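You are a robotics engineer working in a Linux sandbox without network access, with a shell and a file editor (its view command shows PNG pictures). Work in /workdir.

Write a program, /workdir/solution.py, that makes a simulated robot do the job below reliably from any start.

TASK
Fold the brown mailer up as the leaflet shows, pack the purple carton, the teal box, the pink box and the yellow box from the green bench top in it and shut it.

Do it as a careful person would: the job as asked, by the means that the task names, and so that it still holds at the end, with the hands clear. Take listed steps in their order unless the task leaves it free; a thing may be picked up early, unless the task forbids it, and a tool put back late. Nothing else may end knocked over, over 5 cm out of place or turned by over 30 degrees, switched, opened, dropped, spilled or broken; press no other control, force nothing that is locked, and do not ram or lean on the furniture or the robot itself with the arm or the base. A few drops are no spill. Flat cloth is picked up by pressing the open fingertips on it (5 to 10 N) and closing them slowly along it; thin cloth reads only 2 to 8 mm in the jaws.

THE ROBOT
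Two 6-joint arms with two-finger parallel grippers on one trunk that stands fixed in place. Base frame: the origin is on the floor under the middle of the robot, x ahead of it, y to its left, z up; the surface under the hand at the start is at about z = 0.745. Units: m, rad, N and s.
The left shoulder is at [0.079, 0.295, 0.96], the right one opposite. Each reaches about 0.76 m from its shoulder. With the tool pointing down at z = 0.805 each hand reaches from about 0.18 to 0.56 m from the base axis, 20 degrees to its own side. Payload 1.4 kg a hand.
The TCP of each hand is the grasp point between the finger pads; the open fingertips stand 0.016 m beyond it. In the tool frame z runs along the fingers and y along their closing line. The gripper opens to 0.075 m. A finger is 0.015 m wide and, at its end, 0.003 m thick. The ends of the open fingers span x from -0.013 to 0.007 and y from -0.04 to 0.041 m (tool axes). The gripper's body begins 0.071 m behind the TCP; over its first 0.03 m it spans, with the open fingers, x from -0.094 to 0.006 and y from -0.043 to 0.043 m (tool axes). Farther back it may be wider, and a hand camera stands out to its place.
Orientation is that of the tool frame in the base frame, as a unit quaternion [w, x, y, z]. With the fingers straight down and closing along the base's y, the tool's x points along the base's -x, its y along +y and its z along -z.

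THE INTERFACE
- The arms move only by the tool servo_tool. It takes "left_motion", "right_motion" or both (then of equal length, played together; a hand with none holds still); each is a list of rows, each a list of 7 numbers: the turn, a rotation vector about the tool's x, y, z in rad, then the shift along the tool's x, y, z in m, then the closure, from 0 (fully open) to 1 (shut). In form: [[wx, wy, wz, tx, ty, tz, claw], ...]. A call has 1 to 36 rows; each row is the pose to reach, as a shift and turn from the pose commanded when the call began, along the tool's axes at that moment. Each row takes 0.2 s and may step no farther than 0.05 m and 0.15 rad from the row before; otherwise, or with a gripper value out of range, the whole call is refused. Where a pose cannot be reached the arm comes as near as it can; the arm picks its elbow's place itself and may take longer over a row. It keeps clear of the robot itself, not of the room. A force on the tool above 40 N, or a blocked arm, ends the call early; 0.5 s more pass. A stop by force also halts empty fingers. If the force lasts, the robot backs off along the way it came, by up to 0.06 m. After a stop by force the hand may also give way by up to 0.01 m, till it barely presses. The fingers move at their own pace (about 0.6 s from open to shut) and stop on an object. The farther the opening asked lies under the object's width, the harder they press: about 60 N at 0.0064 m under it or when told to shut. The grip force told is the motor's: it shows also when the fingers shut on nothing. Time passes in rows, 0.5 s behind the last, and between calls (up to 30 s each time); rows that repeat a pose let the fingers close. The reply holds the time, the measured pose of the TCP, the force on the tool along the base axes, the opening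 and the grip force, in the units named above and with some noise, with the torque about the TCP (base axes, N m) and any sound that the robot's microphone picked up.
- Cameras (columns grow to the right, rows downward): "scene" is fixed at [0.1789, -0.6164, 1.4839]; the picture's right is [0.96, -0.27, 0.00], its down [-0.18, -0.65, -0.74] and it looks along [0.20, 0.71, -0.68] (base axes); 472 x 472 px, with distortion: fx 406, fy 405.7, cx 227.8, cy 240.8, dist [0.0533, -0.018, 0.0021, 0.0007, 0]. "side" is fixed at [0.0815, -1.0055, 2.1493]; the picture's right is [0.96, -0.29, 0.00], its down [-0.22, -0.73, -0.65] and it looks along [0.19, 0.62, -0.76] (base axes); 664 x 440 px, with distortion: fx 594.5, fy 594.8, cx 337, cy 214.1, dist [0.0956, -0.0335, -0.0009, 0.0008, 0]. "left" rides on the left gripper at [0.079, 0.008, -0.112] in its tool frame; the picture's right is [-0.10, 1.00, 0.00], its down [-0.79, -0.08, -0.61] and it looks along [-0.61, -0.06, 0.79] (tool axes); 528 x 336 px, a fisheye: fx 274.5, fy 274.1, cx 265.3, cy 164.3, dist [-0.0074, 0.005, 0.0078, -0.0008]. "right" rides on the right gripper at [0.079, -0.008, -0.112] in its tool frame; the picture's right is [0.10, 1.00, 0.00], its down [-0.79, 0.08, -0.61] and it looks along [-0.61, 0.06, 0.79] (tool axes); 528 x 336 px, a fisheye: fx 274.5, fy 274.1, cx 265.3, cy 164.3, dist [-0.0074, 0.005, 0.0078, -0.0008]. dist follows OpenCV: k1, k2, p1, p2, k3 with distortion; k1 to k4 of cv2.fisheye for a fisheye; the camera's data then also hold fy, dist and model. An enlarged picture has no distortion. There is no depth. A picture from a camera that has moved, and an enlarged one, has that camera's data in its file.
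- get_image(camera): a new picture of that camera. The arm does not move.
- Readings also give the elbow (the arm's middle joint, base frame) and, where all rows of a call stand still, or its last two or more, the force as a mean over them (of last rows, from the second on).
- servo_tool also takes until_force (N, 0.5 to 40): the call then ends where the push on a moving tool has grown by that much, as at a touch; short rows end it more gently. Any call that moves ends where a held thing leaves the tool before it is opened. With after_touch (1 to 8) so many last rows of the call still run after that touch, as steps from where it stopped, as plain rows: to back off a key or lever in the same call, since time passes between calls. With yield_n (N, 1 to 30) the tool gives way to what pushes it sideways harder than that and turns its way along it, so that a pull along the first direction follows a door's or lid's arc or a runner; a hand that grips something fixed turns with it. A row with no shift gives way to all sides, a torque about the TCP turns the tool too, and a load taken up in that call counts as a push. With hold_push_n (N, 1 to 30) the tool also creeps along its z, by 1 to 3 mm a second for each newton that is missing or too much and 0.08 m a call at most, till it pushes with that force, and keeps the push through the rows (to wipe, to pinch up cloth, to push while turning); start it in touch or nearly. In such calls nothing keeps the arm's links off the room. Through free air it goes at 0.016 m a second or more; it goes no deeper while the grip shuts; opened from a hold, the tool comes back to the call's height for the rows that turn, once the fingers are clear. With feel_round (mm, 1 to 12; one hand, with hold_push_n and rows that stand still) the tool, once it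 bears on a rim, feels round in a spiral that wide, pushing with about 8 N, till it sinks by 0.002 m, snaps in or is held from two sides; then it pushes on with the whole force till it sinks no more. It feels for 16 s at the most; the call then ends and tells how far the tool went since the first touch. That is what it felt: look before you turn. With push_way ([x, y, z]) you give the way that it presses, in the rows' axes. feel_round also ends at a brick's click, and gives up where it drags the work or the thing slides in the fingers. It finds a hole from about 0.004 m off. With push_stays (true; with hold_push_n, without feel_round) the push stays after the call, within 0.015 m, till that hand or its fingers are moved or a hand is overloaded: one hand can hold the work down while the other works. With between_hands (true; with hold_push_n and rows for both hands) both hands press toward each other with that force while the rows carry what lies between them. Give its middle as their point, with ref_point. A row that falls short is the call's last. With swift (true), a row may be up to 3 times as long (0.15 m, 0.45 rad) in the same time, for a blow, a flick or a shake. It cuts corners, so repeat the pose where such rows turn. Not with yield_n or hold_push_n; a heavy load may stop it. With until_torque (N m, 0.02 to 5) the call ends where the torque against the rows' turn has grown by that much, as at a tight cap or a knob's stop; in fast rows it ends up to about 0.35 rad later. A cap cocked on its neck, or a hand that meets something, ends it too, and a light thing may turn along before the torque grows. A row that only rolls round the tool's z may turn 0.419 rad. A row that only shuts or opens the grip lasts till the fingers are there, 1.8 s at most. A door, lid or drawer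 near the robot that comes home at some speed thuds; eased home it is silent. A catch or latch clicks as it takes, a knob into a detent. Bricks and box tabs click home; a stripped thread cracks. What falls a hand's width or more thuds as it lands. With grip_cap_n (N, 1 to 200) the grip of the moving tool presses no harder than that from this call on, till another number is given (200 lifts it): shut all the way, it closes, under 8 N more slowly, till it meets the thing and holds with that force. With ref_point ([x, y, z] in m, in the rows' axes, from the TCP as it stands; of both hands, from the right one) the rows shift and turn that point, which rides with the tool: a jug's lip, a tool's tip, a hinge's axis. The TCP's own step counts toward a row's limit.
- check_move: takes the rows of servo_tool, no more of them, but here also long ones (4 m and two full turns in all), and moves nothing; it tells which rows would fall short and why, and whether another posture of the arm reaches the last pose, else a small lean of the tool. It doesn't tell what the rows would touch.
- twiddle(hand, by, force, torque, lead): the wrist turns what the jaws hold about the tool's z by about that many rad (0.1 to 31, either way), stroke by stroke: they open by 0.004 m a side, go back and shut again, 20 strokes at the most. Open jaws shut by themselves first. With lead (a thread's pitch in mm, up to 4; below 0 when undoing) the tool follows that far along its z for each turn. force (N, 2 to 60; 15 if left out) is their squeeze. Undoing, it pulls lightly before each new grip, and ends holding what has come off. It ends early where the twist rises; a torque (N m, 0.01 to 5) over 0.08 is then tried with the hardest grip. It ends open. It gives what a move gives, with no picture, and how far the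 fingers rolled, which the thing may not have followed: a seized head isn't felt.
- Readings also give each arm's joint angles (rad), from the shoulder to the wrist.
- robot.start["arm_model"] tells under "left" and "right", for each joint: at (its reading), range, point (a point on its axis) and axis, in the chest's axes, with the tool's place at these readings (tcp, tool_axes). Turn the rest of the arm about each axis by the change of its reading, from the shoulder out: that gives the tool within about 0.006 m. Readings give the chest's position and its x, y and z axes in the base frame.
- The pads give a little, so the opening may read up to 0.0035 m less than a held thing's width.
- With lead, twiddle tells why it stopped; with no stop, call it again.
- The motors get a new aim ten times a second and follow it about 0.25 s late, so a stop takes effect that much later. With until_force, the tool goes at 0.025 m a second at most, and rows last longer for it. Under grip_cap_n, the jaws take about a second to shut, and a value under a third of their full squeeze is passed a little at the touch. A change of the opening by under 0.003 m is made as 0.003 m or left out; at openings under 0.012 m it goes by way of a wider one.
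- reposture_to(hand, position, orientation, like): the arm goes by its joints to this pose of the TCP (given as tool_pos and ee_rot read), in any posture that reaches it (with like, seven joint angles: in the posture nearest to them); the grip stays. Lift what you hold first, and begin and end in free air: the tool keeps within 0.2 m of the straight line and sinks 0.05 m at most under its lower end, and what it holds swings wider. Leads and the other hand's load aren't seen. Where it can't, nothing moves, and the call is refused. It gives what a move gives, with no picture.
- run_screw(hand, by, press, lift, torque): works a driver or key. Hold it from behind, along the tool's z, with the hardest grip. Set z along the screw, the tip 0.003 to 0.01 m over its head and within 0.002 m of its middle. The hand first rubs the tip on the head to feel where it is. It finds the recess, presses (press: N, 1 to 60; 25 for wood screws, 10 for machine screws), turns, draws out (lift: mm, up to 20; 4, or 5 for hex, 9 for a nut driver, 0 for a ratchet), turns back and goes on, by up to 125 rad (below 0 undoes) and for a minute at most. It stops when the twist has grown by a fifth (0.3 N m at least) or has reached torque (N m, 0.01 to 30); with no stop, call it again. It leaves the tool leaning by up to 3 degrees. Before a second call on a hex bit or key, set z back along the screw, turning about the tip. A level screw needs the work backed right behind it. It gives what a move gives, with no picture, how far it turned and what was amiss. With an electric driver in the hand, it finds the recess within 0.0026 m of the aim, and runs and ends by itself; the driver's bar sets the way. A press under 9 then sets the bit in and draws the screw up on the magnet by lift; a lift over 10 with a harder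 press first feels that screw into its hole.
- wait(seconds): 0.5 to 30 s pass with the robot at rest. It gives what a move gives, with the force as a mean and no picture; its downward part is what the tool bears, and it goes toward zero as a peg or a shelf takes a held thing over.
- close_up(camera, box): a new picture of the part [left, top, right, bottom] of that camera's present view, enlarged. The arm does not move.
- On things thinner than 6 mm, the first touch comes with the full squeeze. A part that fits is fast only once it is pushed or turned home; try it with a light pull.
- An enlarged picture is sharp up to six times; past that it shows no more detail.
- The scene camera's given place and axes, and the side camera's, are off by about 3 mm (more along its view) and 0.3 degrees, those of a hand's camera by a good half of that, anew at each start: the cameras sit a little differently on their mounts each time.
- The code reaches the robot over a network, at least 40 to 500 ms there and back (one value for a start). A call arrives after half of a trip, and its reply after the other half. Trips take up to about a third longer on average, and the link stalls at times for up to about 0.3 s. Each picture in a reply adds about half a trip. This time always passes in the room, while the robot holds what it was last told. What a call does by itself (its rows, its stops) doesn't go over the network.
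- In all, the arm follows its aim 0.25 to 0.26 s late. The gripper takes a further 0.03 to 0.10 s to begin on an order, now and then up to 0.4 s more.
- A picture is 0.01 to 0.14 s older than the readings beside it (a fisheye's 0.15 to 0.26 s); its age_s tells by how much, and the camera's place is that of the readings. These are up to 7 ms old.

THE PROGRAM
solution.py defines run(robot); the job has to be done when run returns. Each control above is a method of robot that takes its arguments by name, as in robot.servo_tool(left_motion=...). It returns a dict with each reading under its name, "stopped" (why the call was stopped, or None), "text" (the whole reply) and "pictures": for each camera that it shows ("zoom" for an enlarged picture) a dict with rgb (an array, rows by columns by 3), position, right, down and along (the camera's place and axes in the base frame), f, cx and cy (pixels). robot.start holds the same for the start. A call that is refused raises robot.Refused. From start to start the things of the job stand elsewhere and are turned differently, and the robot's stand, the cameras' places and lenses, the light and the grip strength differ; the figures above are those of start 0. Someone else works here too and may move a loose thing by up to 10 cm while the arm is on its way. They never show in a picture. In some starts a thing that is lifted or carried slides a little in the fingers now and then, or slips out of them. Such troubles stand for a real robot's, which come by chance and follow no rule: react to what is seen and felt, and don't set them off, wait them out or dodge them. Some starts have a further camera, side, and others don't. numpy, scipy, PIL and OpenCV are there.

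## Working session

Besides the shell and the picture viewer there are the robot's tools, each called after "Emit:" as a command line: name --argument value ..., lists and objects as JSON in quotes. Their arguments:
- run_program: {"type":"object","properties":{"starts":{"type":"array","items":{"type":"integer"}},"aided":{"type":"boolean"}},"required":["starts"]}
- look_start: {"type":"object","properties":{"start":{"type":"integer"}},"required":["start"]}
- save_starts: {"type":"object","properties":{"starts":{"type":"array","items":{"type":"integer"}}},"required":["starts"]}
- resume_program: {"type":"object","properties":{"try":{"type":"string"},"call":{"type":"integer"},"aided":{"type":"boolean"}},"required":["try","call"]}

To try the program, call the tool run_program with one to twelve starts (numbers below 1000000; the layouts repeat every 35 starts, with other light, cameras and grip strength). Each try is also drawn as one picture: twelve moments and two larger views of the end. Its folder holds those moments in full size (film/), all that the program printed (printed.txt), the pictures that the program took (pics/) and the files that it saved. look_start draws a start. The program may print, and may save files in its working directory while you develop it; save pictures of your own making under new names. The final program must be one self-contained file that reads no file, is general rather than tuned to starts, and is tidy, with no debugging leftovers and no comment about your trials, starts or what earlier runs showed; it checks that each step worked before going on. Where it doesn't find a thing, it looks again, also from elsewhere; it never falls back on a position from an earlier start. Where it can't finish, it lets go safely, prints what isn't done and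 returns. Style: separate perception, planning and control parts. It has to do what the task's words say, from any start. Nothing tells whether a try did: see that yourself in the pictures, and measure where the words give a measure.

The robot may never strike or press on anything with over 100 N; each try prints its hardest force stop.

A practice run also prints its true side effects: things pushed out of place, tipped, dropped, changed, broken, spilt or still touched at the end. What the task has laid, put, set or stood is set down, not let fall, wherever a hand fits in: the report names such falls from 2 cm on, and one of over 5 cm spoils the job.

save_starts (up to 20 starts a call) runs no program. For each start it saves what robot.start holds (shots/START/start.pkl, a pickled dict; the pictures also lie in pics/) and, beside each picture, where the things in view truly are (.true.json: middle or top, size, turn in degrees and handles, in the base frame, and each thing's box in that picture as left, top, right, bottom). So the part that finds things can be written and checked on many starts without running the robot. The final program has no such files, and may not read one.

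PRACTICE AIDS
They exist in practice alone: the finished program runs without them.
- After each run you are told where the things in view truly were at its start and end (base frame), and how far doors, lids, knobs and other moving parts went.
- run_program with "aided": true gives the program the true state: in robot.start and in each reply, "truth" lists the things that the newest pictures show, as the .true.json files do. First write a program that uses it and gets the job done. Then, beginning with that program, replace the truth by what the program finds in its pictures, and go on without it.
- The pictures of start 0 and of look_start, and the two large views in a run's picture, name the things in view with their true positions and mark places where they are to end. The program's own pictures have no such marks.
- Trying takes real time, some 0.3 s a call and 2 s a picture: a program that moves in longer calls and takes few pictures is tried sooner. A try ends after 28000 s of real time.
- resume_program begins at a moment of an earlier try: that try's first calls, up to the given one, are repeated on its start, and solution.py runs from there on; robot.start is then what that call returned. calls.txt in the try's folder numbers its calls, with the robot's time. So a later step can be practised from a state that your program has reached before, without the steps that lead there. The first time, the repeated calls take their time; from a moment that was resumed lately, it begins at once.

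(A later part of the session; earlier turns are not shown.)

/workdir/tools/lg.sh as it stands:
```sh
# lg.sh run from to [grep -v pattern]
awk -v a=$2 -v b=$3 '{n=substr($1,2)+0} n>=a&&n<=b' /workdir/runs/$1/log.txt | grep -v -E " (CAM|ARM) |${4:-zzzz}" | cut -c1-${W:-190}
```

Emit:
run_program --starts '[131,5,21,25,27,32,16,23]' --aided true

```text
start 131: the program ran to its end; ended at 259 s after 149 calls; force stops 0; side effects: none; picture: runs/089_start131/film.png
truly, at the start (base frame, m): brown mailer middle [0.321, 0.026, 0.746], turned -58.0 degrees; purple carton middle [0.321, -0.258, 0.759], turned -90.0 degrees; brown mailer inside top [0.324, 0.028, 0.748], turned -58.0 degrees; teal box middle [0.219, -0.186, 0.753], turned -47.0 degrees; pink box middle [0.43, 0.397, 0.753], turned -53.0 degrees; yellow box middle [0.326, 0.257, 0.753], turned -95.0 degrees; brown mailer left back ear middle [0.335, 0.178, 0.746], turned to 0.0 degrees (shut 90.0, open 0.0); brown mailer left outer wall middle [0.251, 0.139, 0.746], turned to -0.0 degrees (shut 90.0, open 0.0); brown mailer right front ear middle [0.307, -0.125, 0.746], turned to -0.0 degrees (shut 90.0, open 0.0); brown mailer left wall top middle [0.231, 0.17, 0.746], turned to 0.0 degrees (shut 90.0, open 0.0); brown mailer left inner wall middle [0.212, 0.202, 0.746], turned to 0.0 degrees (shut 90.0, open 0.0); brown mailer right outer wall middle [0.391, -0.086, 0.746], turned to -0.0 degrees (shut 90.0, open 0.0); brown mailer right wall top middle [0.411, -0.118, 0.746], turned to 0.0 degrees (shut 90.0, open 0.0); brown mailer back wall middle [0.4, 0.075, 0.746], turned to -0.0 degrees (shut 90.0, open 0.0); brown mailer front wall middle [0.242, -0.023, 0.746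], turned to 0.0 degrees (shut 90.0, open 0.0); brown mailer left front ear middle [0.179, 0.081, 0.746], turned to -0.0 degrees (shut 90.0, open 0.0)
truly, at the end (base frame, m): brown mailer middle [0.321, 0.026, 0.746], turned -58.0 degrees; purple carton middle [0.324, 0.415, 0.759], turned -76.0 degrees; brown mailer inside top [0.324, 0.028, 0.748], turned -58.0 degrees; teal box middle [0.582, 0.41, 0.753], turned -75.0 degrees; pink box middle [0.417, 0.409, 0.753], turned -77.0 degrees; yellow box middle [0.507, 0.411, 0.753], turned -75.0 degrees; brown mailer left back ear middle [0.334, 0.178, 0.747], turned to 0.0 degrees (shut 90.0, open 0.0); brown mailer left inner wall middle [0.211, 0.202, 0.747], turned to -0.0 degrees (shut 90.0, open 0.0); brown mailer left lid wing middle [0.418, 0.219, 0.747], turned to -0.0 degrees (shut 90.0, open 0.0); brown mailer left wall top middle [0.231, 0.17, 0.747], turned to -0.0 degrees (shut 90.0, open 0.0); brown mailer left outer wall middle [0.251, 0.139, 0.747], turned to 0.0 degrees (shut 90.0, open 0.0); brown mailer right front ear middle [0.307, -0.125, 0.747], turned to 0.0 degrees (shut 90.0, open 0.0); brown mailer right inner wall middle [0.43, -0.149, 0.747], turned to -0.0 degrees (shut 90.0, open 0.0); brown mailer lid middle [0.477, 0.123, 0.747], turned to -0.0 degrees (shut 90.0, open 0.0); brown mailer back wall middle [0.4, 0.075, 0.747], turned to 0.0 degrees (shut 90.0, open 0.0); brown mailer left front ear middle [0.179, 0.081, 0.747], turned to 0.0 degrees (shut 90.0, open 0.0)
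truly, parts that move: brown mailer left back ear turns from 90 (shut) to 0 (open) degrees: 0 at the start, 0 to 0 on the way, 0 at the end; brown mailer left outer wall turns from 90 (shut) to 0 (open) degrees: -0 at the start, -0 to -0 on the way, 0 at the end; brown mailer right front ear turns from 90 (shut) to 0 (open) degrees: -0 at the start, -0 to -0 on the way, 0 at the end; brown mailer left wall top turns from 90 (shut) to 0 (open) degrees: 0 at the start, 0 to 0 on the way, -0 at the end; brown mailer left inner wall turns from 90 (shut) to 0 (open) degrees: 0 at the start, 0 to 0 on the way, -0 at the end; brown mailer right outer wall turns from 90 (shut) to 0 (open) degrees: -0 at the start, -0 to -0 on the way, 0 at the end; brown mailer right wall top turns from 90 (shut) to 0 (open) degrees: 0 at the start, 0 to 0 on the way, -0 at the end; brown mailer back wall turns from 90 (shut) to 0 (open) degrees: -0 at the start, -0 to -0 on the way, 0 at the end

start 5: the program ran to its end; ended at 320 s after 185 calls; force stops 0; side effects: none; picture: runs/089_start5/film.png
truly, at the start (base frame, m): brown mailer middle [0.291, 0.012, 0.746], turned -113.0 degrees; purple carton middle [0.362, -0.329, 0.759], turned -136.0 degrees; brown mailer inside top [0.295, 0.01, 0.748], turned -113.0 degrees; teal box middle [0.573, -0.225, 0.753], turned 80.0 degrees; pink box middle [0.333, 0.366, 0.753], turned -30.0 degrees; yellow box middle [0.245, 0.299, 0.753], turned -71.0 degrees; brown mailer left inner wall middle [0.371, 0.202, 0.746], turned to 0.0 degrees (shut 90.0, open 0.0); brown mailer right back ear middle [0.329, -0.136, 0.746], turned to 0.0 degrees (shut 90.0, open 0.0); brown mailer left wall top middle [0.357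, 0.168, 0.746], turned to 0.0 degrees (shut 90.0, open 0.0); brown mailer right outer wall middle [0.24, -0.111, 0.746], turned to -0.0 degrees (shut 90.0, open 0.0); brown mailer left outer wall middle [0.342, 0.134, 0.746], turned to -0.0 degrees (shut 90.0, open 0.0); brown mailer right wall top middle [0.226, -0.145, 0.746], turned to 0.0 degrees (shut 90.0, open 0.0); brown mailer right inner wall middle [0.212, -0.179, 0.746], turned to 0.0 degrees (shut 90.0, open 0.0); brown mailer right lid wing middle [0.419, -0.163, 0.746], turned to 0.0 degrees (shut 90.0, open 0.0); brown mailer left back ear middle [0.423, 0.088, 0.746], turned to 0.0 degrees (shut 90.0, open 0.0); brown mailer back wall middle [0.377, -0.024, 0.746], turned to -0.0 degrees (shut 90.0, open 0.0)
truly, at the end (base frame, m): brown mailer middle [0.292, 0.012, 0.746], turned -113.0 degrees; purple carton middle [0.327, 0.415, 0.759], turned -75.0 degrees; brown mailer inside top [0.295, 0.01, 0.748], turned -113.0 degrees; teal box middle [0.58, 0.417, 0.753], turned 104.0 degrees; pink box middle [0.497, 0.414, 0.753], turned -75.0 degrees; yellow box middle [0.42, 0.416, 0.753], turned -95.0 degrees; brown mailer left inner wall middle [0.371, 0.203, 0.747], turned to -0.0 degrees (shut 90.0, open 0.0); brown mailer left wall top middle [0.357, 0.169, 0.747], turned to -0.0 degrees (shut 90.0, open 0.0); brown mailer left front ear middle [0.254, 0.159, 0.746], turned to 0.0 degrees (shut 90.0, open 0.0); brown mailer left outer wall middle [0.343, 0.134, 0.747], turned to 0.0 degrees (shut 90.0, open 0.0); brown mailer right inner wall middle [0.212, -0.179, 0.746], turned to -0.0 degrees (shut 90.0, open 0.0); brown mailer right back ear middle [0.329, -0.135, 0.747], turned to 0.0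 degrees (shut 90.0, open 0.0); brown mailer right lid wing middle [0.419, -0.163, 0.747], turned to 0.0 degrees (shut 90.0, open 0.0); brown mailer right wall top middle [0.226, -0.145, 0.746], turned to -0.0 degrees (shut 90.0, open 0.0); brown mailer right outer wall middle [0.241, -0.11, 0.746], turned to 0.0 degrees (shut 90.0, open 0.0); brown mailer left back ear middle [0.423, 0.089, 0.747], turned to 0.0 degrees (shut 90.0, open 0.0)
truly, parts that move: brown mailer left inner wall turns from 90 (shut) to 0 (open) degrees: 0 at the start, 0 to 0 on the way, -0 at the end; brown mailer right back ear turns from 90 (shut) to 0 (open) degrees: 0 at the start, 0 to 0 on the way, 0 at the end; brown mailer left wall top turns from 90 (shut) to 0 (open) degrees: 0 at the start, 0 to 0 on the way, -0 at the end; brown mailer right outer wall turns from 90 (shut) to 0 (open) degrees: -0 at the start, -0 to -0 on the way, 0 at the end; brown mailer left outer wall turns from 90 (shut) to 0 (open) degrees: -0 at the start, -0 to -0 on the way, 0 at the end; brown mailer right wall top turns from 90 (shut) to 0 (open) degrees: 0 at the start, 0 to 0 on the way, -0 at the end; brown mailer right inner wall turns from 90 (shut) to 0 (open) degrees: 0 at the start, 0 to 0 on the way, -0 at the end; brown mailer right lid wing turns from 90 (shut) to 0 (open) degrees: 0 at the start, 0 to 0 on the way, 0 at the end

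start 21: the program ran to its end; ended at 237 s after 157 calls; force stops 0; side effects: none; picture: runs/089_start21/film.png
truly, at the start (base frame, m): brown mailer middle [0.319, -0.107, 0.746], turned -91.0 degrees; purple carton middle [0.205, -0.401, 0.759], turned -131.0 degrees; brown mailer inside top [0.323, -0.108, 0.748], turned -91.0 degrees; teal box middle [0.469, -0.407, 0.753], turned -118.0 degrees; pink box middle [0.418, 0.184, 0.753], turned -13.0 degrees; yellow box middle [0.531, 0.131, 0.753], turned 114.0 degrees; brown mailer right wall top middle [0.316, -0.277, 0.746], turned to 0.0 degrees (shut 90.0, open 0.0); brown mailer right outer wall middle [0.317, -0.24, 0.746], turned to -0.0 degrees (shut 90.0, open 0.0); brown mailer left wall top middle [0.323, 0.062, 0.746], turned to 0.0 degrees (shut 90.0, open 0.0); brown mailer left outer wall middle [0.322, 0.025, 0.746], turned to -0.0 degrees (shut 90.0, open 0.0); brown mailer right inner wall middle [0.315, -0.314, 0.746], turned to 0.0 degrees (shut 90.0, open 0.0); brown mailer left front ear middle [0.23, 0.016, 0.746], turned to -0.0 degrees (shut 90.0, open 0.0); brown mailer left inner wall middle [0.323, 0.099, 0.746], turned to 0.0 degrees (shut 90.0, open 0.0); brown mailer right front ear middle [0.225, -0.227, 0.746], turned to -0.0 degrees (shut 90.0, open 0.0); brown mailer right back ear middle [0.409, -0.231, 0.746], turned to 0.0 degrees (shut 90.0, open 0.0); brown mailer left back ear middle [0.413, 0.012, 0.746], turned to 0.0 degrees (shut 90.0, open 0.0)
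truly, at the end (base frame, m): brown mailer middle [0.319, -0.104, 0.746], turned -91.0 degrees; purple carton middle [0.312, 0.359, 0.759], turned -74.0 degrees; brown mailer inside top [0.323, -0.104, 0.748], turned -91.0 degrees; teal box middle [0.563, 0.359, 0.753], turned -74.0 degrees; pink box middle [0.406, 0.357, 0.753], turned 105.0 degrees; yellow box middle [0.485, 0.36, 0.753], turned 104.0 degrees; brown mailer right inner wall middle [0.315, -0.311, 0.746], turned to -0.0 degrees (shut 90.0, open 0.0); brown mailer right wall top middle [0.315, -0.274, 0.747], turned to -0.0 degrees (shut 90.0, open 0.0); brown mailer right outer wall middle [0.316, -0.237, 0.747], turned to 0.0 degrees (shut 90.0, open 0.0); brown mailer right front ear middle [0.225, -0.223, 0.747], turned to -0.0 degrees (shut 90.0, open 0.0); brown mailer right back ear middle [0.408, -0.227, 0.747], turned to 0.0 degrees (shut 90.0, open 0.0); brown mailer left inner wall middle [0.323, 0.103, 0.747], turned to 0.0 degrees (shut 90.0, open 0.0); brown mailer right lid wing middle [0.501, -0.22, 0.747], turned to -0.0 degrees (shut 90.0, open 0.0); brown mailer left wall top middle [0.323, 0.066, 0.747], turned to 0.5 degrees (shut 90.0, open 0.0); brown mailer front wall middle [0.226, -0.102, 0.747], turned to 0.0 degrees (shut 90.0, open 0.0); brown mailer back wall middle [0.412, -0.106, 0.747], turned to 0.0 degrees (shut 90.0, open 0.0)
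truly, parts that move: brown mailer right wall top turns from 90 (shut) to 0 (open) degrees: 0 at the start, 0 to 0 on the way, -0 at the end; brown mailer right outer wall turns from 90 (shut) to 0 (open) degrees: -0 at the start, -0 to -0 on the way, 0 at the end; brown mailer left wall top turns from 90 (shut) to 0 (open) degrees: 0 at the start, 0 to 0.5 on the way, 0.5 at the end; brown mailer left outer wall turns from 90 (shut) to 0 (open) degrees: -0 at the start, -0 to -0 on the way, -0 at the end; brown mailer right inner wall turns from 90 (shut) to 0 (open) degrees: 0 at the start, 0 to 0 on the way, -0 at the end; brown mailer left front ear turns from 90 (shut) to 0 (open) degrees: -0 at the start, -0 to -0 on the way, 0 at the end; brown mailer left inner wall turns from 90 (shut) to 0 (open) degrees: 0 at the start, 0 to 0 on the way, 0 at the end; brown mailer right front ear turns from 90 (shut) to 0 (open) degrees: -0 at the start, -0 to -0 on the way, -0 at the end

start 25: the program ran to its end; ended at 351 s after 194 calls; force stops 0; side effects: none; picture: runs/089_start25/film.png
truly, at the start (base frame, m): brown mailer middle [0.355, 0.199, 0.746], turned -163.0 degrees; purple carton middle [0.537, -0.166, 0.759], turned -20.0 degrees; brown mailer inside top [0.356, 0.196, 0.748], turned -163.0 degrees; teal box middle [0.204, -0.155, 0.753], turned 143.0 degrees; pink box middle [0.234, 0.367, 0.753], turned -16.0 degrees; yellow box middle [0.338, 0.476, 0.753], turned 75.0 degrees; brown mailer right lid wing middle [0.301, -0.01, 0.746], turned to 0.0 degrees (shut 90.0, open 0.0); brown mailer front wall middle [0.328, 0.288, 0.746], turned to 0.0 degrees (shut 90.0, open 0.0); brown mailer right back ear middle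 [0.266, 0.076, 0.746], turned to 0.0 degrees (shut 90.0, open 0.0); brown mailer right front ear middle [0.212, 0.252, 0.746], turned to -0.0 degrees (shut 90.0, open 0.0); brown mailer right outer wall middle [0.228, 0.161, 0.746], turned to -0.0 degrees (shut 90.0, open 0.0); brown mailer lid middle [0.409, 0.023, 0.746], turned to -0.0 degrees (shut 90.0, open 0.0); brown mailer back wall middle [0.382, 0.11, 0.746], turned to -0.0 degrees (shut 90.0, open 0.0); brown mailer right wall top middle [0.193, 0.15, 0.746], turned to -0.0 degrees (shut 90.0, open 0.0); brown mailer left front ear middle [0.444, 0.322, 0.746], turned to -0.0 degrees (shut 90.0, open 0.0); brown mailer right inner wall middle [0.157, 0.139, 0.746], turned to -0.0 degrees (shut 90.0, open 0.0)
truly, at the end (base frame, m): brown mailer middle [0.355, 0.199, 0.747], turned -163.0 degrees; purple carton middle [0.299, 0.449, 0.759], turned -62.0 degrees; brown mailer inside top [0.356, 0.195, 0.748], turned -163.0 degrees; teal box middle [0.559, 0.446, 0.753], turned 105.0 degrees; pink box middle [0.402, 0.446, 0.753], turned -77.0 degrees; yellow box middle [0.481, 0.443, 0.753], turned 104.0 degrees; brown mailer front wall middle [0.328, 0.288, 0.747], turned to -0.0 degrees (shut 90.0, open 0.0); brown mailer right front ear middle [0.212, 0.252, 0.747], turned to 0.0 degrees (shut 90.0, open 0.0); brown mailer left front ear middle [0.444, 0.322, 0.747], turned to 0.0 degrees (shut 90.0, open 0.0); brown mailer right outer wall middle [0.228, 0.161, 0.747], turned to 0.0 degrees (shut 90.0, open 0.0); brown mailer left outer wall middle [0.482, 0.238, 0.747], turned to -0.0 degrees (shut 90.0, open 0.0); brown mailer right wall top middle [0.192, 0.15, 0.747], turned to -0.0 degrees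 (shut 90.0, open 0.0); brown mailer left wall top middle [0.517, 0.249, 0.747], turned to -0.0 degrees (shut 90.0, open 0.0); brown mailer back wall middle [0.382, 0.11, 0.747], turned to -0.0 degrees (shut 90.0, open 0.0); brown mailer right inner wall middle [0.157, 0.139, 0.747], turned to -0.0 degrees (shut 90.0, open 0.0); brown mailer right back ear middle [0.266, 0.076, 0.747], turned to 0.1 degrees (shut 90.0, open 0.0)
truly, parts that move: brown mailer right lid wing turns from 90 (shut) to 0 (open) degrees: 0 at the start, 0 to 0.1 on the way, 0.1 at the end; brown mailer front wall turns from 90 (shut) to 0 (open) degrees: 0 at the start, 0 to 0 on the way, -0 at the end; brown mailer right back ear turns from 90 (shut) to 0 (open) degrees: 0 at the start, 0 to 0.1 on the way, 0.1 at the end; brown mailer right front ear turns from 90 (shut) to 0 (open) degrees: -0 at the start, -0 to -0 on the way, 0 at the end; brown mailer right outer wall turns from 90 (shut) to 0 (open) degrees: -0 at the start, -0 to -0 on the way, 0 at the end; brown mailer lid turns from 90 (shut) to 0 (open) degrees: -0 at the start, -0 to -0 on the way, 0 at the end; brown mailer back wall turns from 90 (shut) to 0 (open) degrees: -0 at the start, -0 to -0 on the way, -0 at the end; brown mailer right wall top turns from 90 (shut) to 0 (open) degrees: -0 at the start, -0 to -0 on the way, -0 at the end

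start 27: the program ran to its end; ended at 282 s after 176 calls; force stops 0; side effects: none; picture: runs/089_start27/film.png
truly, at the start (base frame, m): brown mailer middle [0.297, 0.01, 0.746], turned -70.0 degrees; purple carton middle [0.51, -0.165, 0.759], turned 92.0 degrees; brown mailer inside top [0.301, 0.012, 0.748], turned -70.0 degrees; teal box middle [0.217, -0.268, 0.753], turned 176.0 degrees; pink box middle [0.465, 0.276, 0.753], turned -124.0 degrees; yellow box middle [0.206, 0.331, 0.753], turned -4.0 degrees; brown mailer left back ear middle [0.341, 0.156, 0.746], turned to 0.0 degrees (shut 90.0, open 0.0); brown mailer left outer wall middle [0.251, 0.134, 0.746], turned to -0.0 degrees (shut 90.0, open 0.0); brown mailer left wall top middle [0.238, 0.169, 0.746], turned to 0.0 degrees (shut 90.0, open 0.0); brown mailer front wall middle [0.21, -0.022, 0.746], turned to 0.0 degrees (shut 90.0, open 0.0); brown mailer right front ear middle [0.253, -0.136, 0.746], turned to -0.0 degrees (shut 90.0, open 0.0); brown mailer left inner wall middle [0.225, 0.204, 0.746], turned to 0.0 degrees (shut 90.0, open 0.0); brown mailer right outer wall middle [0.343, -0.114, 0.746], turned to -0.0 degrees (shut 90.0, open 0.0); brown mailer right wall top middle [0.356, -0.149, 0.746], turned to 0.0 degrees (shut 90.0, open 0.0); brown mailer left lid wing middle [0.431, 0.18, 0.746], turned to 0.0 degrees (shut 90.0, open 0.0); brown mailer back wall middle [0.384, 0.043, 0.746], turned to -0.0 degrees (shut 90.0, open 0.0)
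truly, at the end (base frame, m): brown mailer middle [0.297, 0.01, 0.746], turned -70.0 degrees; purple carton middle [0.296, 0.434, 0.759], turned 121.0 degrees; brown mailer inside top [0.3, 0.012, 0.748], turned -70.0 degrees; teal box middle [0.546, 0.437, 0.753], turned 106.0 degrees; pink box middle [0.469, 0.436, 0.753], turned -72.0 degrees; yellow box middle [0.39, 0.435, 0.753], turned -74.0 degrees; brown mailer left inner wall middle [0.225, 0.204, 0.746], turned to -0.0 degrees (shut 90.0, open 0.0); brown mailer left wall top middle [0.237, 0.169, 0.747], turned to -0.0 degrees (shut 90.0, open 0.0); brown mailer left back ear middle [0.34, 0.156, 0.747], turned to 0.0 degrees (shut 90.0, open 0.0); brown mailer left lid wing middle [0.431, 0.18, 0.747], turned to 0.0 degrees (shut 90.0, open 0.0); brown mailer left outer wall middle [0.25, 0.134, 0.746], turned to 0.0 degrees (shut 90.0, open 0.0); brown mailer right inner wall middle [0.369, -0.183, 0.747], turned to -0.0 degrees (shut 90.0, open 0.0); brown mailer right wall top middle [0.356, -0.149, 0.747], turned to -0.0 degrees (shut 90.0, open 0.0); brown mailer right front ear middle [0.253, -0.135, 0.747], turned to -0.0 degrees (shut 90.0, open 0.0); brown mailer right outer wall middle [0.343, -0.114, 0.747], turned to 0.0 degrees (shut 90.0, open 0.0); brown mailer left front ear middle [0.168, 0.092, 0.747], turned to -0.0 degrees (shut 90.0, open 0.0)
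truly, parts that move: brown mailer left back ear turns from 90 (shut) to 0 (open) degrees: 0 at the start, 0 to 0 on the way, 0 at the end; brown mailer left outer wall turns from 90 (shut) to 0 (open) degrees: -0 at the start, -0 to -0 on the way, 0 at the end; brown mailer left wall top turns from 90 (shut) to 0 (open) degrees: 0 at the start, 0 to 0 on the way, -0 at the end; brown mailer front wall turns from 90 (shut) to 0 (open) degrees: 0 at the start, 0 to 0 on the way, 0 at the end; brown mailer right front ear turns from 90 (shut) to 0 (open) degrees: -0 at the start, -0 to -0 on the way, -0 at the end; brown mailer left inner wall turns from 90 (shut) to 0 (open) degrees: 0 at the start, 0 to 0 on the way, -0 at the end; brown mailer right outer wall turns from 90 (shut) to 0 (open) degrees: -0 at the start, -0 to -0 on the way, 0 at the end; brown mailer right wall top turns from 90 (shut) to 0 (open) degrees: 0 at the start, 0 to 0 on the way, -0 at the end

start 32: the program ran to its end; ended at 223 s after 148 calls; force stops 0; side effects: none; picture: runs/089_start32/film.png
truly, at the start (base frame, m): brown mailer middle [0.3, 0.05, 0.746], turned -126.0 degrees; purple carton middle [0.238, -0.206, 0.759], turned 122.0 degrees; brown mailer inside top [0.303, 0.048, 0.748], turned -126.0 degrees; teal box middle [0.34, -0.226, 0.753], turned -69.0 degrees; pink box middle [0.296, 0.37, 0.753], turned 162.0 degrees; yellow box middle [0.395, 0.344, 0.753], turned -144.0 degrees; brown mailer right outer wall middle [0.222, -0.057, 0.746], turned to -0.0 degrees (shut 90.0, open 0.0); brown mailer right back ear middle [0.303, -0.102, 0.746], turned to 0.0 degrees (shut 90.0, open 0.0); brown mailer right wall top middle [0.2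, -0.087, 0.746], turned to 0.0 degrees (shut 90.0, open 0.0); brown mailer back wall middle [0.375, -0.004, 0.746], turned to -0.0 degrees (shut 90.0, open 0.0); brown mailer right inner wall middle [0.179, -0.117, 0.746], turned to 0.0 degrees (shut 90.0, open 0.0); brown mailer right front ear middle [0.154, 0.006, 0.746], turned to -0.0 degrees (shut 90.0, open 0.0); brown mailer right lid wing middle [0.384, -0.149, 0.746], turned to 0.0 degrees (shut 90.0, open 0.0); brown mailer front wall middle [0.225, 0.105, 0.746], turned to 0.0 degrees (shut 90.0, open 0.0); brown mailer lid middle [0.449, -0.058, 0.746], turned to -0.0 degrees (shut 90.0, open 0.0); brown mailer left front ear middle [0.297, 0.202, 0.746], turned to -0.0 degrees (shut 90.0, open 0.0)
truly, at the end (base frame, m): brown mailer middle [0.3, 0.05, 0.746], turned -126.0 degrees; purple carton middle [0.297, 0.442, 0.759], turned 119.0 degrees; brown mailer inside top [0.303, 0.048, 0.748], turned -126.0 degrees; teal box middle [0.546, 0.445, 0.753], turned -74.0 degrees; pink box middle [0.387, 0.442, 0.753], turned 104.0 degrees; yellow box middle [0.468, 0.444, 0.753], turned -75.0 degrees; brown mailer left front ear middle [0.297, 0.202, 0.747], turned to 0.0 degrees (shut 90.0, open 0.0); brown mailer left inner wall middle [0.421, 0.218, 0.747], turned to -0.0 degrees (shut 90.0, open 0.0); brown mailer left wall top middle [0.399, 0.188, 0.747], turned to -0.0 degrees (shut 90.0, open 0.0); brown mailer left outer wall middle [0.377, 0.158, 0.747], turned to 0.0 degrees (shut 90.0, open 0.0); brown mailer right lid wing middle [0.383, -0.149, 0.747], turned to 0.0 degrees (shut 90.0, open 0.0); brown mailer front wall middle [0.225, 0.105, 0.747], turned to 0.0 degrees (shut 90.0, open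 0.0); brown mailer right back ear middle [0.303, -0.102, 0.747], turned to 0.0 degrees (shut 90.0, open 0.0); brown mailer right inner wall middle [0.179, -0.117, 0.747], turned to -0.0 degrees (shut 90.0, open 0.0); brown mailer left back ear middle [0.445, 0.095, 0.747], turned to 0.0 degrees (shut 90.0, open 0.0); brown mailer right wall top middle [0.2, -0.087, 0.747], turned to -0.0 degrees (shut 90.0, open 0.0)
truly, parts that move: brown mailer right outer wall turns from 90 (shut) to 0 (open) degrees: -0 at the start, -0 to -0 on the way, 0 at the end; brown mailer right back ear turns from 90 (shut) to 0 (open) degrees: 0 at the start, 0 to 0 on the way, 0 at the end; brown mailer right wall top turns from 90 (shut) to 0 (open) degrees: 0 at the start, 0 to 0 on the way, -0 at the end; brown mailer back wall turns from 90 (shut) to 0 (open) degrees: -0 at the start, -0 to -0 on the way, 0 at the end; brown mailer right inner wall turns from 90 (shut) to 0 (open) degrees: 0 at the start, 0 to 0 on the way, -0 at the end; brown mailer right front ear turns from 90 (shut) to 0 (open) degrees: -0 at the start, -0 to -0 on the way, -0 at the end; brown mailer right lid wing turns from 90 (shut) to 0 (open) degrees: 0 at the start, 0 to 0 on the way, 0 at the end; brown mailer front wall turns from 90 (shut) to 0 (open) degrees: 0 at the start, 0 to 0 on the way, 0 at the end

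start 16: the program ran to its end; ended at 374 s after 205 calls; force stops 0; side effects: none; picture: runs/089_start16/film.png
truly, at the start (base frame, m): brown mailer middle [0.32, 0.119, 0.746], turned -87.0 degrees; purple carton middle [0.361, -0.211, 0.759], turned -17.0 degrees; brown mailer inside top [0.324, 0.119, 0.748], turned -87.0 degrees; teal box middle [0.437, -0.138, 0.753], turned 0.0 degrees; pink box middle [0.456, 0.396, 0.753], turned 3.0 degrees; yellow box middle [0.358, 0.476, 0.753], turned -116.0 degrees; brown mailer right front ear middle [0.235, -0.008, 0.746], turned to -0.0 degrees (shut 90.0, open 0.0); brown mailer right outer wall middle [0.327, -0.014, 0.746], turned to -0.0 degrees (shut 90.0, open 0.0); brown mailer right wall top middle [0.329, -0.051, 0.746], turned to 0.0 degrees (shut 90.0, open 0.0); brown mailer right inner wall middle [0.331, -0.088, 0.746], turned to 0.0 degrees (shut 90.0, open 0.0); brown mailer front wall middle [0.227, 0.113, 0.746], turned to 0.0 degrees (shut 90.0, open 0.0); brown mailer left inner wall middle [0.308, 0.325, 0.746], turned to 0.0 degrees (shut 90.0, open 0.0); brown mailer left wall top middle [0.31, 0.288, 0.746], turned to 0.0 degrees (shut 90.0, open 0.0); brown mailer left outer wall middle [0.312, 0.251, 0.746], turned to -0.0 degrees (shut 90.0, open 0.0); brown mailer right back ear middle [0.418, 0.003, 0.746], turned to 0.0 degrees (shut 90.0, open 0.0); brown mailer left back ear middle [0.404, 0.245, 0.746], turned to 0.0 degrees (shut 90.0, open 0.0)
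truly, at the end (base frame, m): brown mailer middle [0.32, 0.119, 0.747], turned -87.0 degrees; purple carton middle [0.306, 0.439, 0.759], turned -61.0 degrees; brown mailer inside top [0.324, 0.119, 0.748], turned -87.0 degrees; teal box middle [0.495, 0.441, 0.753], turned 104.0 degrees; pink box middle [0.416, 0.439, 0.753], turned 105.0 degrees; yellow box middle [0.369, 0.5, 0.753], turned 179.0 degrees; brown mailer left inner wall middle [0.308, 0.325, 0.747], turned to 0.0 degrees (shut 90.0, open 0.0); brown mailer left wall top middle [0.31, 0.288, 0.746], turned to -0.0 degrees (shut 90.0, open 0.0); brown mailer left outer wall middle [0.312, 0.251, 0.747], turned to -0.0 degrees (shut 90.0, open 0.0); brown mailer left front ear middle [0.221, 0.235, 0.747], turned to -0.0 degrees (shut 90.0, open 0.0); brown mailer left back ear middle [0.404, 0.245, 0.747], turned to -0.0 degrees (shut 90.0, open 0.0); brown mailer left lid wing middle [0.498, 0.241, 0.747], turned to -0.0 degrees (shut 90.0, open 0.0); brown mailer front wall middle [0.227, 0.113, 0.747], turned to -0.0 degrees (shut 90.0, open 0.0); brown mailer back wall middle [0.413, 0.124, 0.747], turned to 0.0 degrees (shut 90.0, open 0.0); brown mailer lid middle [0.504, 0.129, 0.747], turned to -0.0 degrees (shut 90.0, open 0.0); brown mailer right inner wall middle [0.331, -0.088, 0.747], turned to -0.0 degrees (shut 90.0, open 0.0)
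truly, parts that move: brown mailer right front ear turns from 90 (shut) to 0 (open) degrees: -0 at the start, -0 to -0 on the way, 0 at the end; brown mailer right outer wall turns from 90 (shut) to 0 (open) degrees: -0 at the start, -0 to -0 on the way, 0 at the end; brown mailer right wall top turns from 90 (shut) to 0 (open) degrees: 0 at the start, 0 to 0 on the way, 0 at the end; brown mailer right inner wall turns from 90 (shut) to 0 (open) degrees: 0 at the start, 0 to 0 on the way, -0 at the end; brown mailer front wall turns from 90 (shut) to 0 (open) degrees: 0 at the start, 0 to 0 on the way, -0 at the end; brown mailer left inner wall turns from 90 (shut) to 0 (open) degrees: 0 at the start, 0 to 0 on the way, 0 at the end; brown mailer left wall top turns from 90 (shut) to 0 (open) degrees: 0 at the start, 0 to 0 on the way, -0 at the end; brown mailer left outer wall turns from 90 (shut) to 0 (open) degrees: -0 at the start, -0 to -0 on the way, -0 at the end

start 23: the program ran to its end; ended at 260 s after 167 calls; force stops 0; side effects: none; picture: runs/089_start23/film.png
truly, at the start (base frame, m): brown mailer middle [0.318, 0.058, 0.746], turned -88.0 degrees; purple carton middle [0.292, -0.268, 0.759], turned 150.0 degrees; brown mailer inside top [0.322, 0.058, 0.748], turned -88.0 degrees; teal box middle [0.536, -0.151, 0.753], turned -123.0 degrees; pink box middle [0.264, 0.42, 0.753], turned 70.0 degrees; yellow box middle [0.518, 0.377, 0.753], turned 175.0 degrees; brown mailer left wall top middle [0.312, 0.228, 0.746], turned to 0.0 degrees (shut 90.0, open 0.0); brown mailer left inner wall middle [0.31, 0.264, 0.746], turned to 0.0 degrees (shut 90.0, open 0.0); brown mailer right front ear middle [0.232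, -0.067, 0.746], turned to -0.0 degrees (shut 90.0, open 0.0); brown mailer left outer wall middle [0.313, 0.19, 0.746], turned to -0.0 degrees (shut 90.0, open 0.0); brown mailer right outer wall middle [0.324, -0.075, 0.746], turned to -0.0 degrees (shut 90.0, open 0.0); brown mailer right wall top middle [0.325, -0.112, 0.746], turned to 0.0 degrees (shut 90.0, open 0.0); brown mailer front wall middle [0.226, 0.054, 0.746], turned to 0.0 degrees (shut 90.0, open 0.0); brown mailer left back ear middle [0.405, 0.183, 0.746], turned to 0.0 degrees (shut 90.0, open 0.0); brown mailer left front ear middle [0.222, 0.175, 0.746], turned to -0.0 degrees (shut 90.0, open 0.0); brown mailer right inner wall middle [0.327, -0.149, 0.746], turned to 0.0 degrees (shut 90.0, open 0.0)
truly, at the end (base frame, m): brown mailer middle [0.318, 0.058, 0.746], turned -88.0 degrees; purple carton middle [0.296, 0.44, 0.759], turned 121.0 degrees; brown mailer inside top [0.322, 0.058, 0.748], turned -88.0 degrees; teal box middle [0.546, 0.442, 0.753], turned -75.0 degrees; pink box middle [0.39, 0.44, 0.753], turned -16.0 degrees; yellow box middle [0.466, 0.439, 0.753], turned -76.0 degrees; brown mailer left inner wall middle [0.31, 0.264, 0.747], turned to -0.0 degrees (shut 90.0, open 0.0); brown mailer left wall top middle [0.312, 0.228, 0.747], turned to -0.0 degrees (shut 90.0, open 0.0); brown mailer left outer wall middle [0.313, 0.19, 0.747], turned to 0.0 degrees (shut 90.0, open 0.0); brown mailer left front ear middle [0.222, 0.175, 0.747], turned to -0.0 degrees (shut 90.0, open 0.0); brown mailer left back ear middle [0.405, 0.183, 0.747], turned to 0.0 degrees (shut 90.0, open 0.0); brown mailer right inner wall middle [0.327, -0.149, 0.747], turned to -0.0 degrees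 (shut 90.0, open 0.0); brown mailer left lid wing middle [0.498, 0.178, 0.747], turned to 0.0 degrees (shut 90.0, open 0.0); brown mailer right wall top middle [0.325, -0.112, 0.747], turned to -0.0 degrees (shut 90.0, open 0.0); brown mailer front wall middle [0.226, 0.054, 0.747], turned to 0.0 degrees (shut 90.0, open 0.0); brown mailer back wall middle [0.412, 0.062, 0.746], turned to -0.0 degrees (shut 90.0, open 0.0)
truly, parts that move: brown mailer left wall top turns from 90 (shut) to 0 (open) degrees: 0 at the start, 0 to 0 on the way, -0 at the end; brown mailer left inner wall turns from 90 (shut) to 0 (open) degrees: 0 at the start, 0 to 0 on the way, -0 at the end; brown mailer right front ear turns from 90 (shut) to 0 (open) degrees: -0 at the start, -0 to -0 on the way, 0 at the end; brown mailer left outer wall turns from 90 (shut) to 0 (open) degrees: -0 at the start, -0 to -0 on the way, 0 at the end; brown mailer right outer wall turns from 90 (shut) to 0 (open) degrees: -0 at the start, -0 to -0 on the way, 0 at the end; brown mailer right wall top turns from 90 (shut) to 0 (open) degrees: 0 at the start, 0 to 0 on the way, -0 at the end; brown mailer front wall turns from 90 (shut) to 0 (open) degrees: 0 at the start, 0 to 0 on the way, 0 at the end; brown mailer left back ear turns from 90 (shut) to 0 (open) degrees: 0 at the start, 0 to 0 on the way, 0 at the end
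```

```bash
cd /workdir; for n in 131 5 21 25 27 32 16 23; do echo "--- $n"; grep -E '!!|draw_nearer' runs/089_start$n/log.txt | cut -c1-190; done
```

```text
--- 131
--- 5
#73 88s !! SHOVE purple (354 -334 135) (181 -334 0)
#84 114s !! SHOVE yellow (237 294 21) (173 294 0)
#104 156s draw_nearer l(-228 -194 24)e(2 -1 1) | 
#105 158s draw_nearer l(-228 -194 16)e(2 1 -1)F(0 0 -10) | 
#106 162s draw_nearer l(-274 -94 86)e(-1 2 -0) | ye(306 304 8 -71 0)
--- 21
#73 77s !! SHOVE purple (206 -407 139) (189 -380 0)
--- 25
#77 101s !! SHOVE teal (210 -166 57) (178 -166 0)
#88 128s !! SHOVE pink (230 356 76) (178 356 0)
#132 220s draw_nearer r(266 287 24)e(5 3 -1) | 
#133 221s draw_nearer r(266 287 16)e(3 1 -2)F(0 0 -10) | 
#134 226s draw_nearer r(205 379 86)e(-4 0 -2) | te(267 -216 8 151 0)
--- 27
#74 85s !! SHOVE teal (210 -262 86) (173 -262 0)
#85 110s !! SHOVE yellow (201 336 84) (173 336 0)
#95 131s BOX yellow True (202 337 46) d(0.9 -7.7 -40.6) !! OFF
--- 32
--- 16
#75 96s !! SHOVE purple (354 -212 73) (181 -212 0)
#86 126s !! SHOVE yellow (348 475 152) (173 380 0)
#129 215s draw_nearer r(329 -145 36)e(1 -3 1) | 
#130 217s draw_nearer r(329 -145 28)e(1 -4 3)F(0 0 -10) | 
#131 221s draw_nearer r(382 -48 98)e(1 2 -1) | pu(202 -213 14 161 90)
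#148 251s draw_nearer r(321 -141 36)e(1 -2 -1) | 
#149 253s draw_nearer r(321 -141 28)e(-0 -1 1)F(0 0 -10) | pu(201 -213 14 -26 90)
#150 257s draw_nearer r(378 -47 98)e(1 2 -1) | pu(296 -265 14 76 90)
#157 265s BOX purple True (290 -265 72) d(2.7 -1.3 86.0) !! OFF
#161 278s BOX purple True (289 -267 71) d(2.8 0.7 84.5) !! OFF
--- 23
#73 77s !! SHOVE purple (283 -268 60) (181 -268 0)
#84 100s !! SHOVE pink (261 418 -20) (173 380 0)
```

```bash
cd /workdir; W=170 sh tools/lg.sh 089_start16 74 175 "CAM|ARM" | grep -v "^#[0-9]* [0-9]*s find\|travel" | head -60; echo; grep -E "BOX|JAWS" runs/089_start131/log.txt | cut -c1-150 | tail -12;  echo; grep -E "BOX|JAWS" runs/089_start27/log.txt | cut -c1-150 | tail -16
```

```text
#75 96s BOX purple True (354 -212 73) d(-0.9 2.5 -0.5) 
#75 96s BOX teal True (430 -140 92) d(-0.8 1.7 1.5) 
#75 96s BOX pink True (446 395 96) d(-0.4 -0.1 2.5) 
#75 96s BOX yellow True (348 475 152) d(-0.1 0.4 -2.0) 
#75 96s == STEP clear the boxes out of the way | 
#75 96s !! SHOVE purple (354 -212 73) (181 -212 0)
#77 106s ? r(336 28 28)e(-2 3 3)F(0 0 -10) | 
#78 113s ? r(380 -49 98)e(0 2 -1) | pu(190 -213 14 -16 0)
#85 121s BOX purple True (184 -214 73) d(1.6 1.4 -1.5) 
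#86 126s !! SHOVE yellow (348 475 152) (173 380 0)
#88 132s ? l(-353 58 16)e(-1 6 5)r(7 2 -1)F(0 0 -10) | 
#89 139s ? l(-220 -24 86)e(-1 3 -2) | ye(203 394 8 -119 0)
#96 148s BOX yellow True (196 392 -24) d(1.5 2.3 4.5) 
#100 157s BOX yellow True (193 392 -28) d(-0.4 0.1 1.0) 
#101 160s transfer l(-282 -106 7)e(1 -3 -1) | 
#102 161s transfer l(-282 -106 7)e(1 0 -1) | 
#104 162s JAWS yellow False seen (1 0 -2) true (0 -0 -1) 
#105 167s transfer l(-282 -106 7)e(-0 -1 -1)w36.9 | 
#106 170s transfer l(-383 71 22)e(1 -3 -1)w36.9 | ye(365 499 22 -180 0)
#107 172s touch_down l(-383 71 6)e(0 -0 1)F(0 0 -2)w36.9 | ye(368 499 8 179 0)
#108 174s leave_box l(-330 67 74)e(1 5 2) | 
#111 179s BOX pink True (448 395 93) d(-0.8 -2.1 -0.5) 
#112 182s transfer l(-267 152 6)e(0 1 0) | 
#115 184s JAWS pink False seen (-0 0 -0) true (1 2 1) 
#116 189s transfer l(-267 152 6)e(1 1 -0)w40.6 | 
#117 193s transfer l(-316 119 31)e(1 -0 -3)w40.6 | pi(417 439 32 103 1)
#118 194s touch_down l(-316 119 4)e(0 -2 2)F(0 0 -2)w40.6 | pi(416 439 9 105 1)
#119 197s leave_box l(-312 102 89)e(-1 3 0) | 
#120 198s park l(-202 -1 185)e(1 2 -0) | 
#126 204s BOX purple True (181 -216 74) d(-1.5 3.9 0.0) 
#129 215s draw_nearer r(329 -145 36)e(1 -3 1) | 
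#130 217s draw_nearer r(329 -145 28)e(1 -4 3)F(0 0 -10) | 
#131 221s draw_nearer r(382 -48 98)e(1 2 -1) | pu(202 -213 14 161 90)
#138 229s BOX purple True (196 -213 72) d(-2.1 -2.4 0.5) 
#145 239s BOX purple True (196 -213 72) d(-2.1 -2.4 0.5) 
#148 251s draw_nearer r(321 -141 36)e(1 -2 -1) | 
#149 253s draw_nearer r(321 -141 28)e(-0 -1 1)F(0 0 -10) | pu(201 -213 14 -26 90)
#150 257s draw_nearer r(378 -47 98)e(1 2 -1) | pu(296 -265 14 76 90)
#157 265s BOX purple True (290 -265 72) d(2.7 -1.3 86.0) !! OFF
#161 278s BOX purple True (289 -267 71) d(2.8 0.7 84.5) !! OFF
#162 280s transfer r(383 -47 10)e(0 -3 -3) | 
#163 281s transfer r(383 -47 10)e(0 3 2) | 
#164 282s transfer r(383 -47 10)e(-0 -1 -1) | 
#166 284s JAWS purple False seen (1 1 0) true (1 -3 96) 
#167 289s transfer r(383 -47 10)e(-0 -3 -3)w27.1 | pu(293 -264 14 146 90)
#168 293s transfer r(106 52 36)e(-8 2 2)w27.1 | pu(376 24 43 53 88)
#169 294s touch_down r(106 52 9)e(-4 -5 3)F(0 0 -2)w27.1 | pu(370 18 17 87 89)
#170 297s leave_box r(106 52 97)e(-4 -2 -4) | pu(370 18 17 93 90)
#171 300s park r(476 -42 185)e(3 -1 -1) | 
#174 305s BOX purple True (363 17 1) d(0.4 -0.1 -2.5) 
#175 307s transfer l(104 45 14)e(1 0 2) | 

#79 112s BOX yellow True (321 257 -5) d(-0.3 -0.9 -0.8) 
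#84 119s JAWS yellow False seen (-1 1 1) true (0 1 1) 
#92 136s BOX pink True (422 402 39) d(0.7 2.9 1.2) 
#95 141s JAWS pink False seen (-0 -1 -2) true (-1 -3 -1) 
#103 157s BOX teal True (220 -187 44) d(-0.7 0.2 0.2) 
#107 163s JAWS teal False seen (1 0 1) true (1 -0 -0) 
#115 185s BOX teal True (370 8 103) d(3.0 -0.4 -1.8) 
#120 192s JAWS teal False seen (-4 1 2) true (-3 0 2) 
#129 213s BOX purple True (323 -258 0) d(-0.1 -0.9 -0.8) 
#133 218s JAWS purple False seen (1 1 -0) true (0 1 1) 
#141 239s BOX purple True (367 16 120) d(-0.4 -0.7 0.2) 
#144 243s JAWS purple False seen (2 0 0) true (0 1 -0) 

#74 85s BOX yellow True (201 336 84) d(0.3 0.3 -2.1) 
#84 106s BOX teal True (189 -262 87) d(-2.1 -4.7 -0.1) 
#95 131s BOX yellow True (202 337 46) d(0.9 -7.7 -40.6) !! OFF
#100 141s BOX yellow True (196 336 86) d(-0.6 -1.2 -0.6) 
#103 146s BOX yellow True (195 338 84) d(0.9 -0.4 -2.1) 
#108 151s JAWS yellow False seen (-2 -2 1) true (-1 0 2) 
#116 167s BOX pink True (463 279 144) d(3.4 -0.4 -2.1) 
#120 172s JAWS pink False seen (0 0 0) true (-3 0 2) 
#128 188s BOX teal True (190 -264 86) d(-0.4 -3.9 -1.1) 
#133 194s JAWS teal False seen (-1 -3 1) true (-0 -4 -179) 
#141 212s BOX teal True (374 13 14) d(-3.3 3.0 -1.1) 
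#146 218s JAWS teal False seen (1 0 -0) true (-3 3 -179) 
#154 237s BOX purple True (505 -161 2) d(1.2 1.3 -0.1) 
#160 244s JAWS purple False seen (3 0 -0) true (1 1 -180) 
#168 263s BOX purple True (365 15 119) d(-2.0 1.2 -2.1) 
#171 267s JAWS purple False seen (1 0 1) true (-2 1 -178) 
```

```bash
cd /workdir; sed -n '92,125p' runs/088_start131/calls.txt | tr '\n' ';'; ls runs/088_start131/pics | grep png | sed -n '38,52p' | tr '\n' ' '
```

```text
92 133.9 s servo_tool;93 137.2 s servo_tool;94 139.0 s servo_tool;95 141.4 s servo_tool;96 143.9 s servo_tool;97 145.3 s wait;98 146.6 s wait;99 146.9 s get_image;100 149.5 s servo_tool;101 150.8 s wait;102 151.2 s get_image;103 155.4 s servo_tool;104 157.5 s servo_tool;105 159.3 s servo_tool;106 161.8 s servo_tool;107 163.5 s servo_tool;108 167.2 s servo_tool;109 168.5 s wait;110 168.9 s get_image;111 171.4 s servo_tool;112 172.7 s servo_tool;113 174.0 s wait;114 174.3 s get_image;115 180.2 s servo_tool;116 182.9 s servo_tool;117 184.0 s servo_tool;118 185.1 s servo_tool;119 186.7 s servo_tool;120 189.4 s servo_tool;121 193.1 s servo_tool;122 194.4 s wait;123 194.8 s get_image;124 198.7 s servo_tool;125 200.1 s wait;086_zoom.png 091_zoom.png 092_zoom.png 096_left.png 097_right.png 098_scene.png 099_side.png 105_left.png 111_left.png 121_left.png 125_left.png 135_right.png 139_right.png 150_right.png 153_left.png 
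```

```bash
cd /workdir; ls runs/088_start131/pics | grep png | sed -n '48,62p' | tr '\n' ' '; python3 - <<'EOF'
import cv2,numpy as np,glob
P='runs/088_start131/pics/'
fs=['097_right.png','135_right.png','139_right.png','150_right.png']
ims=[cv2.imread(P+f) for f in fs]
for i,f in zip(ims,fs): cv2.putText(i,f,(5,20),0,.6,(0,255,255),2)
cv2.imwrite('/tmp/m.png',np.vstack([np.hstack(ims[:2]),np.hstack(ims[2:])]))
EOF
```

```text
125_left.png 135_right.png 139_right.png 150_right.png 153_left.png 154_right.png 155_scene.png 156_side.png 159_left.png 160_right.png 161_scene.png 162_side.png 170_left.png 171_right.png 172_scene.png 
```

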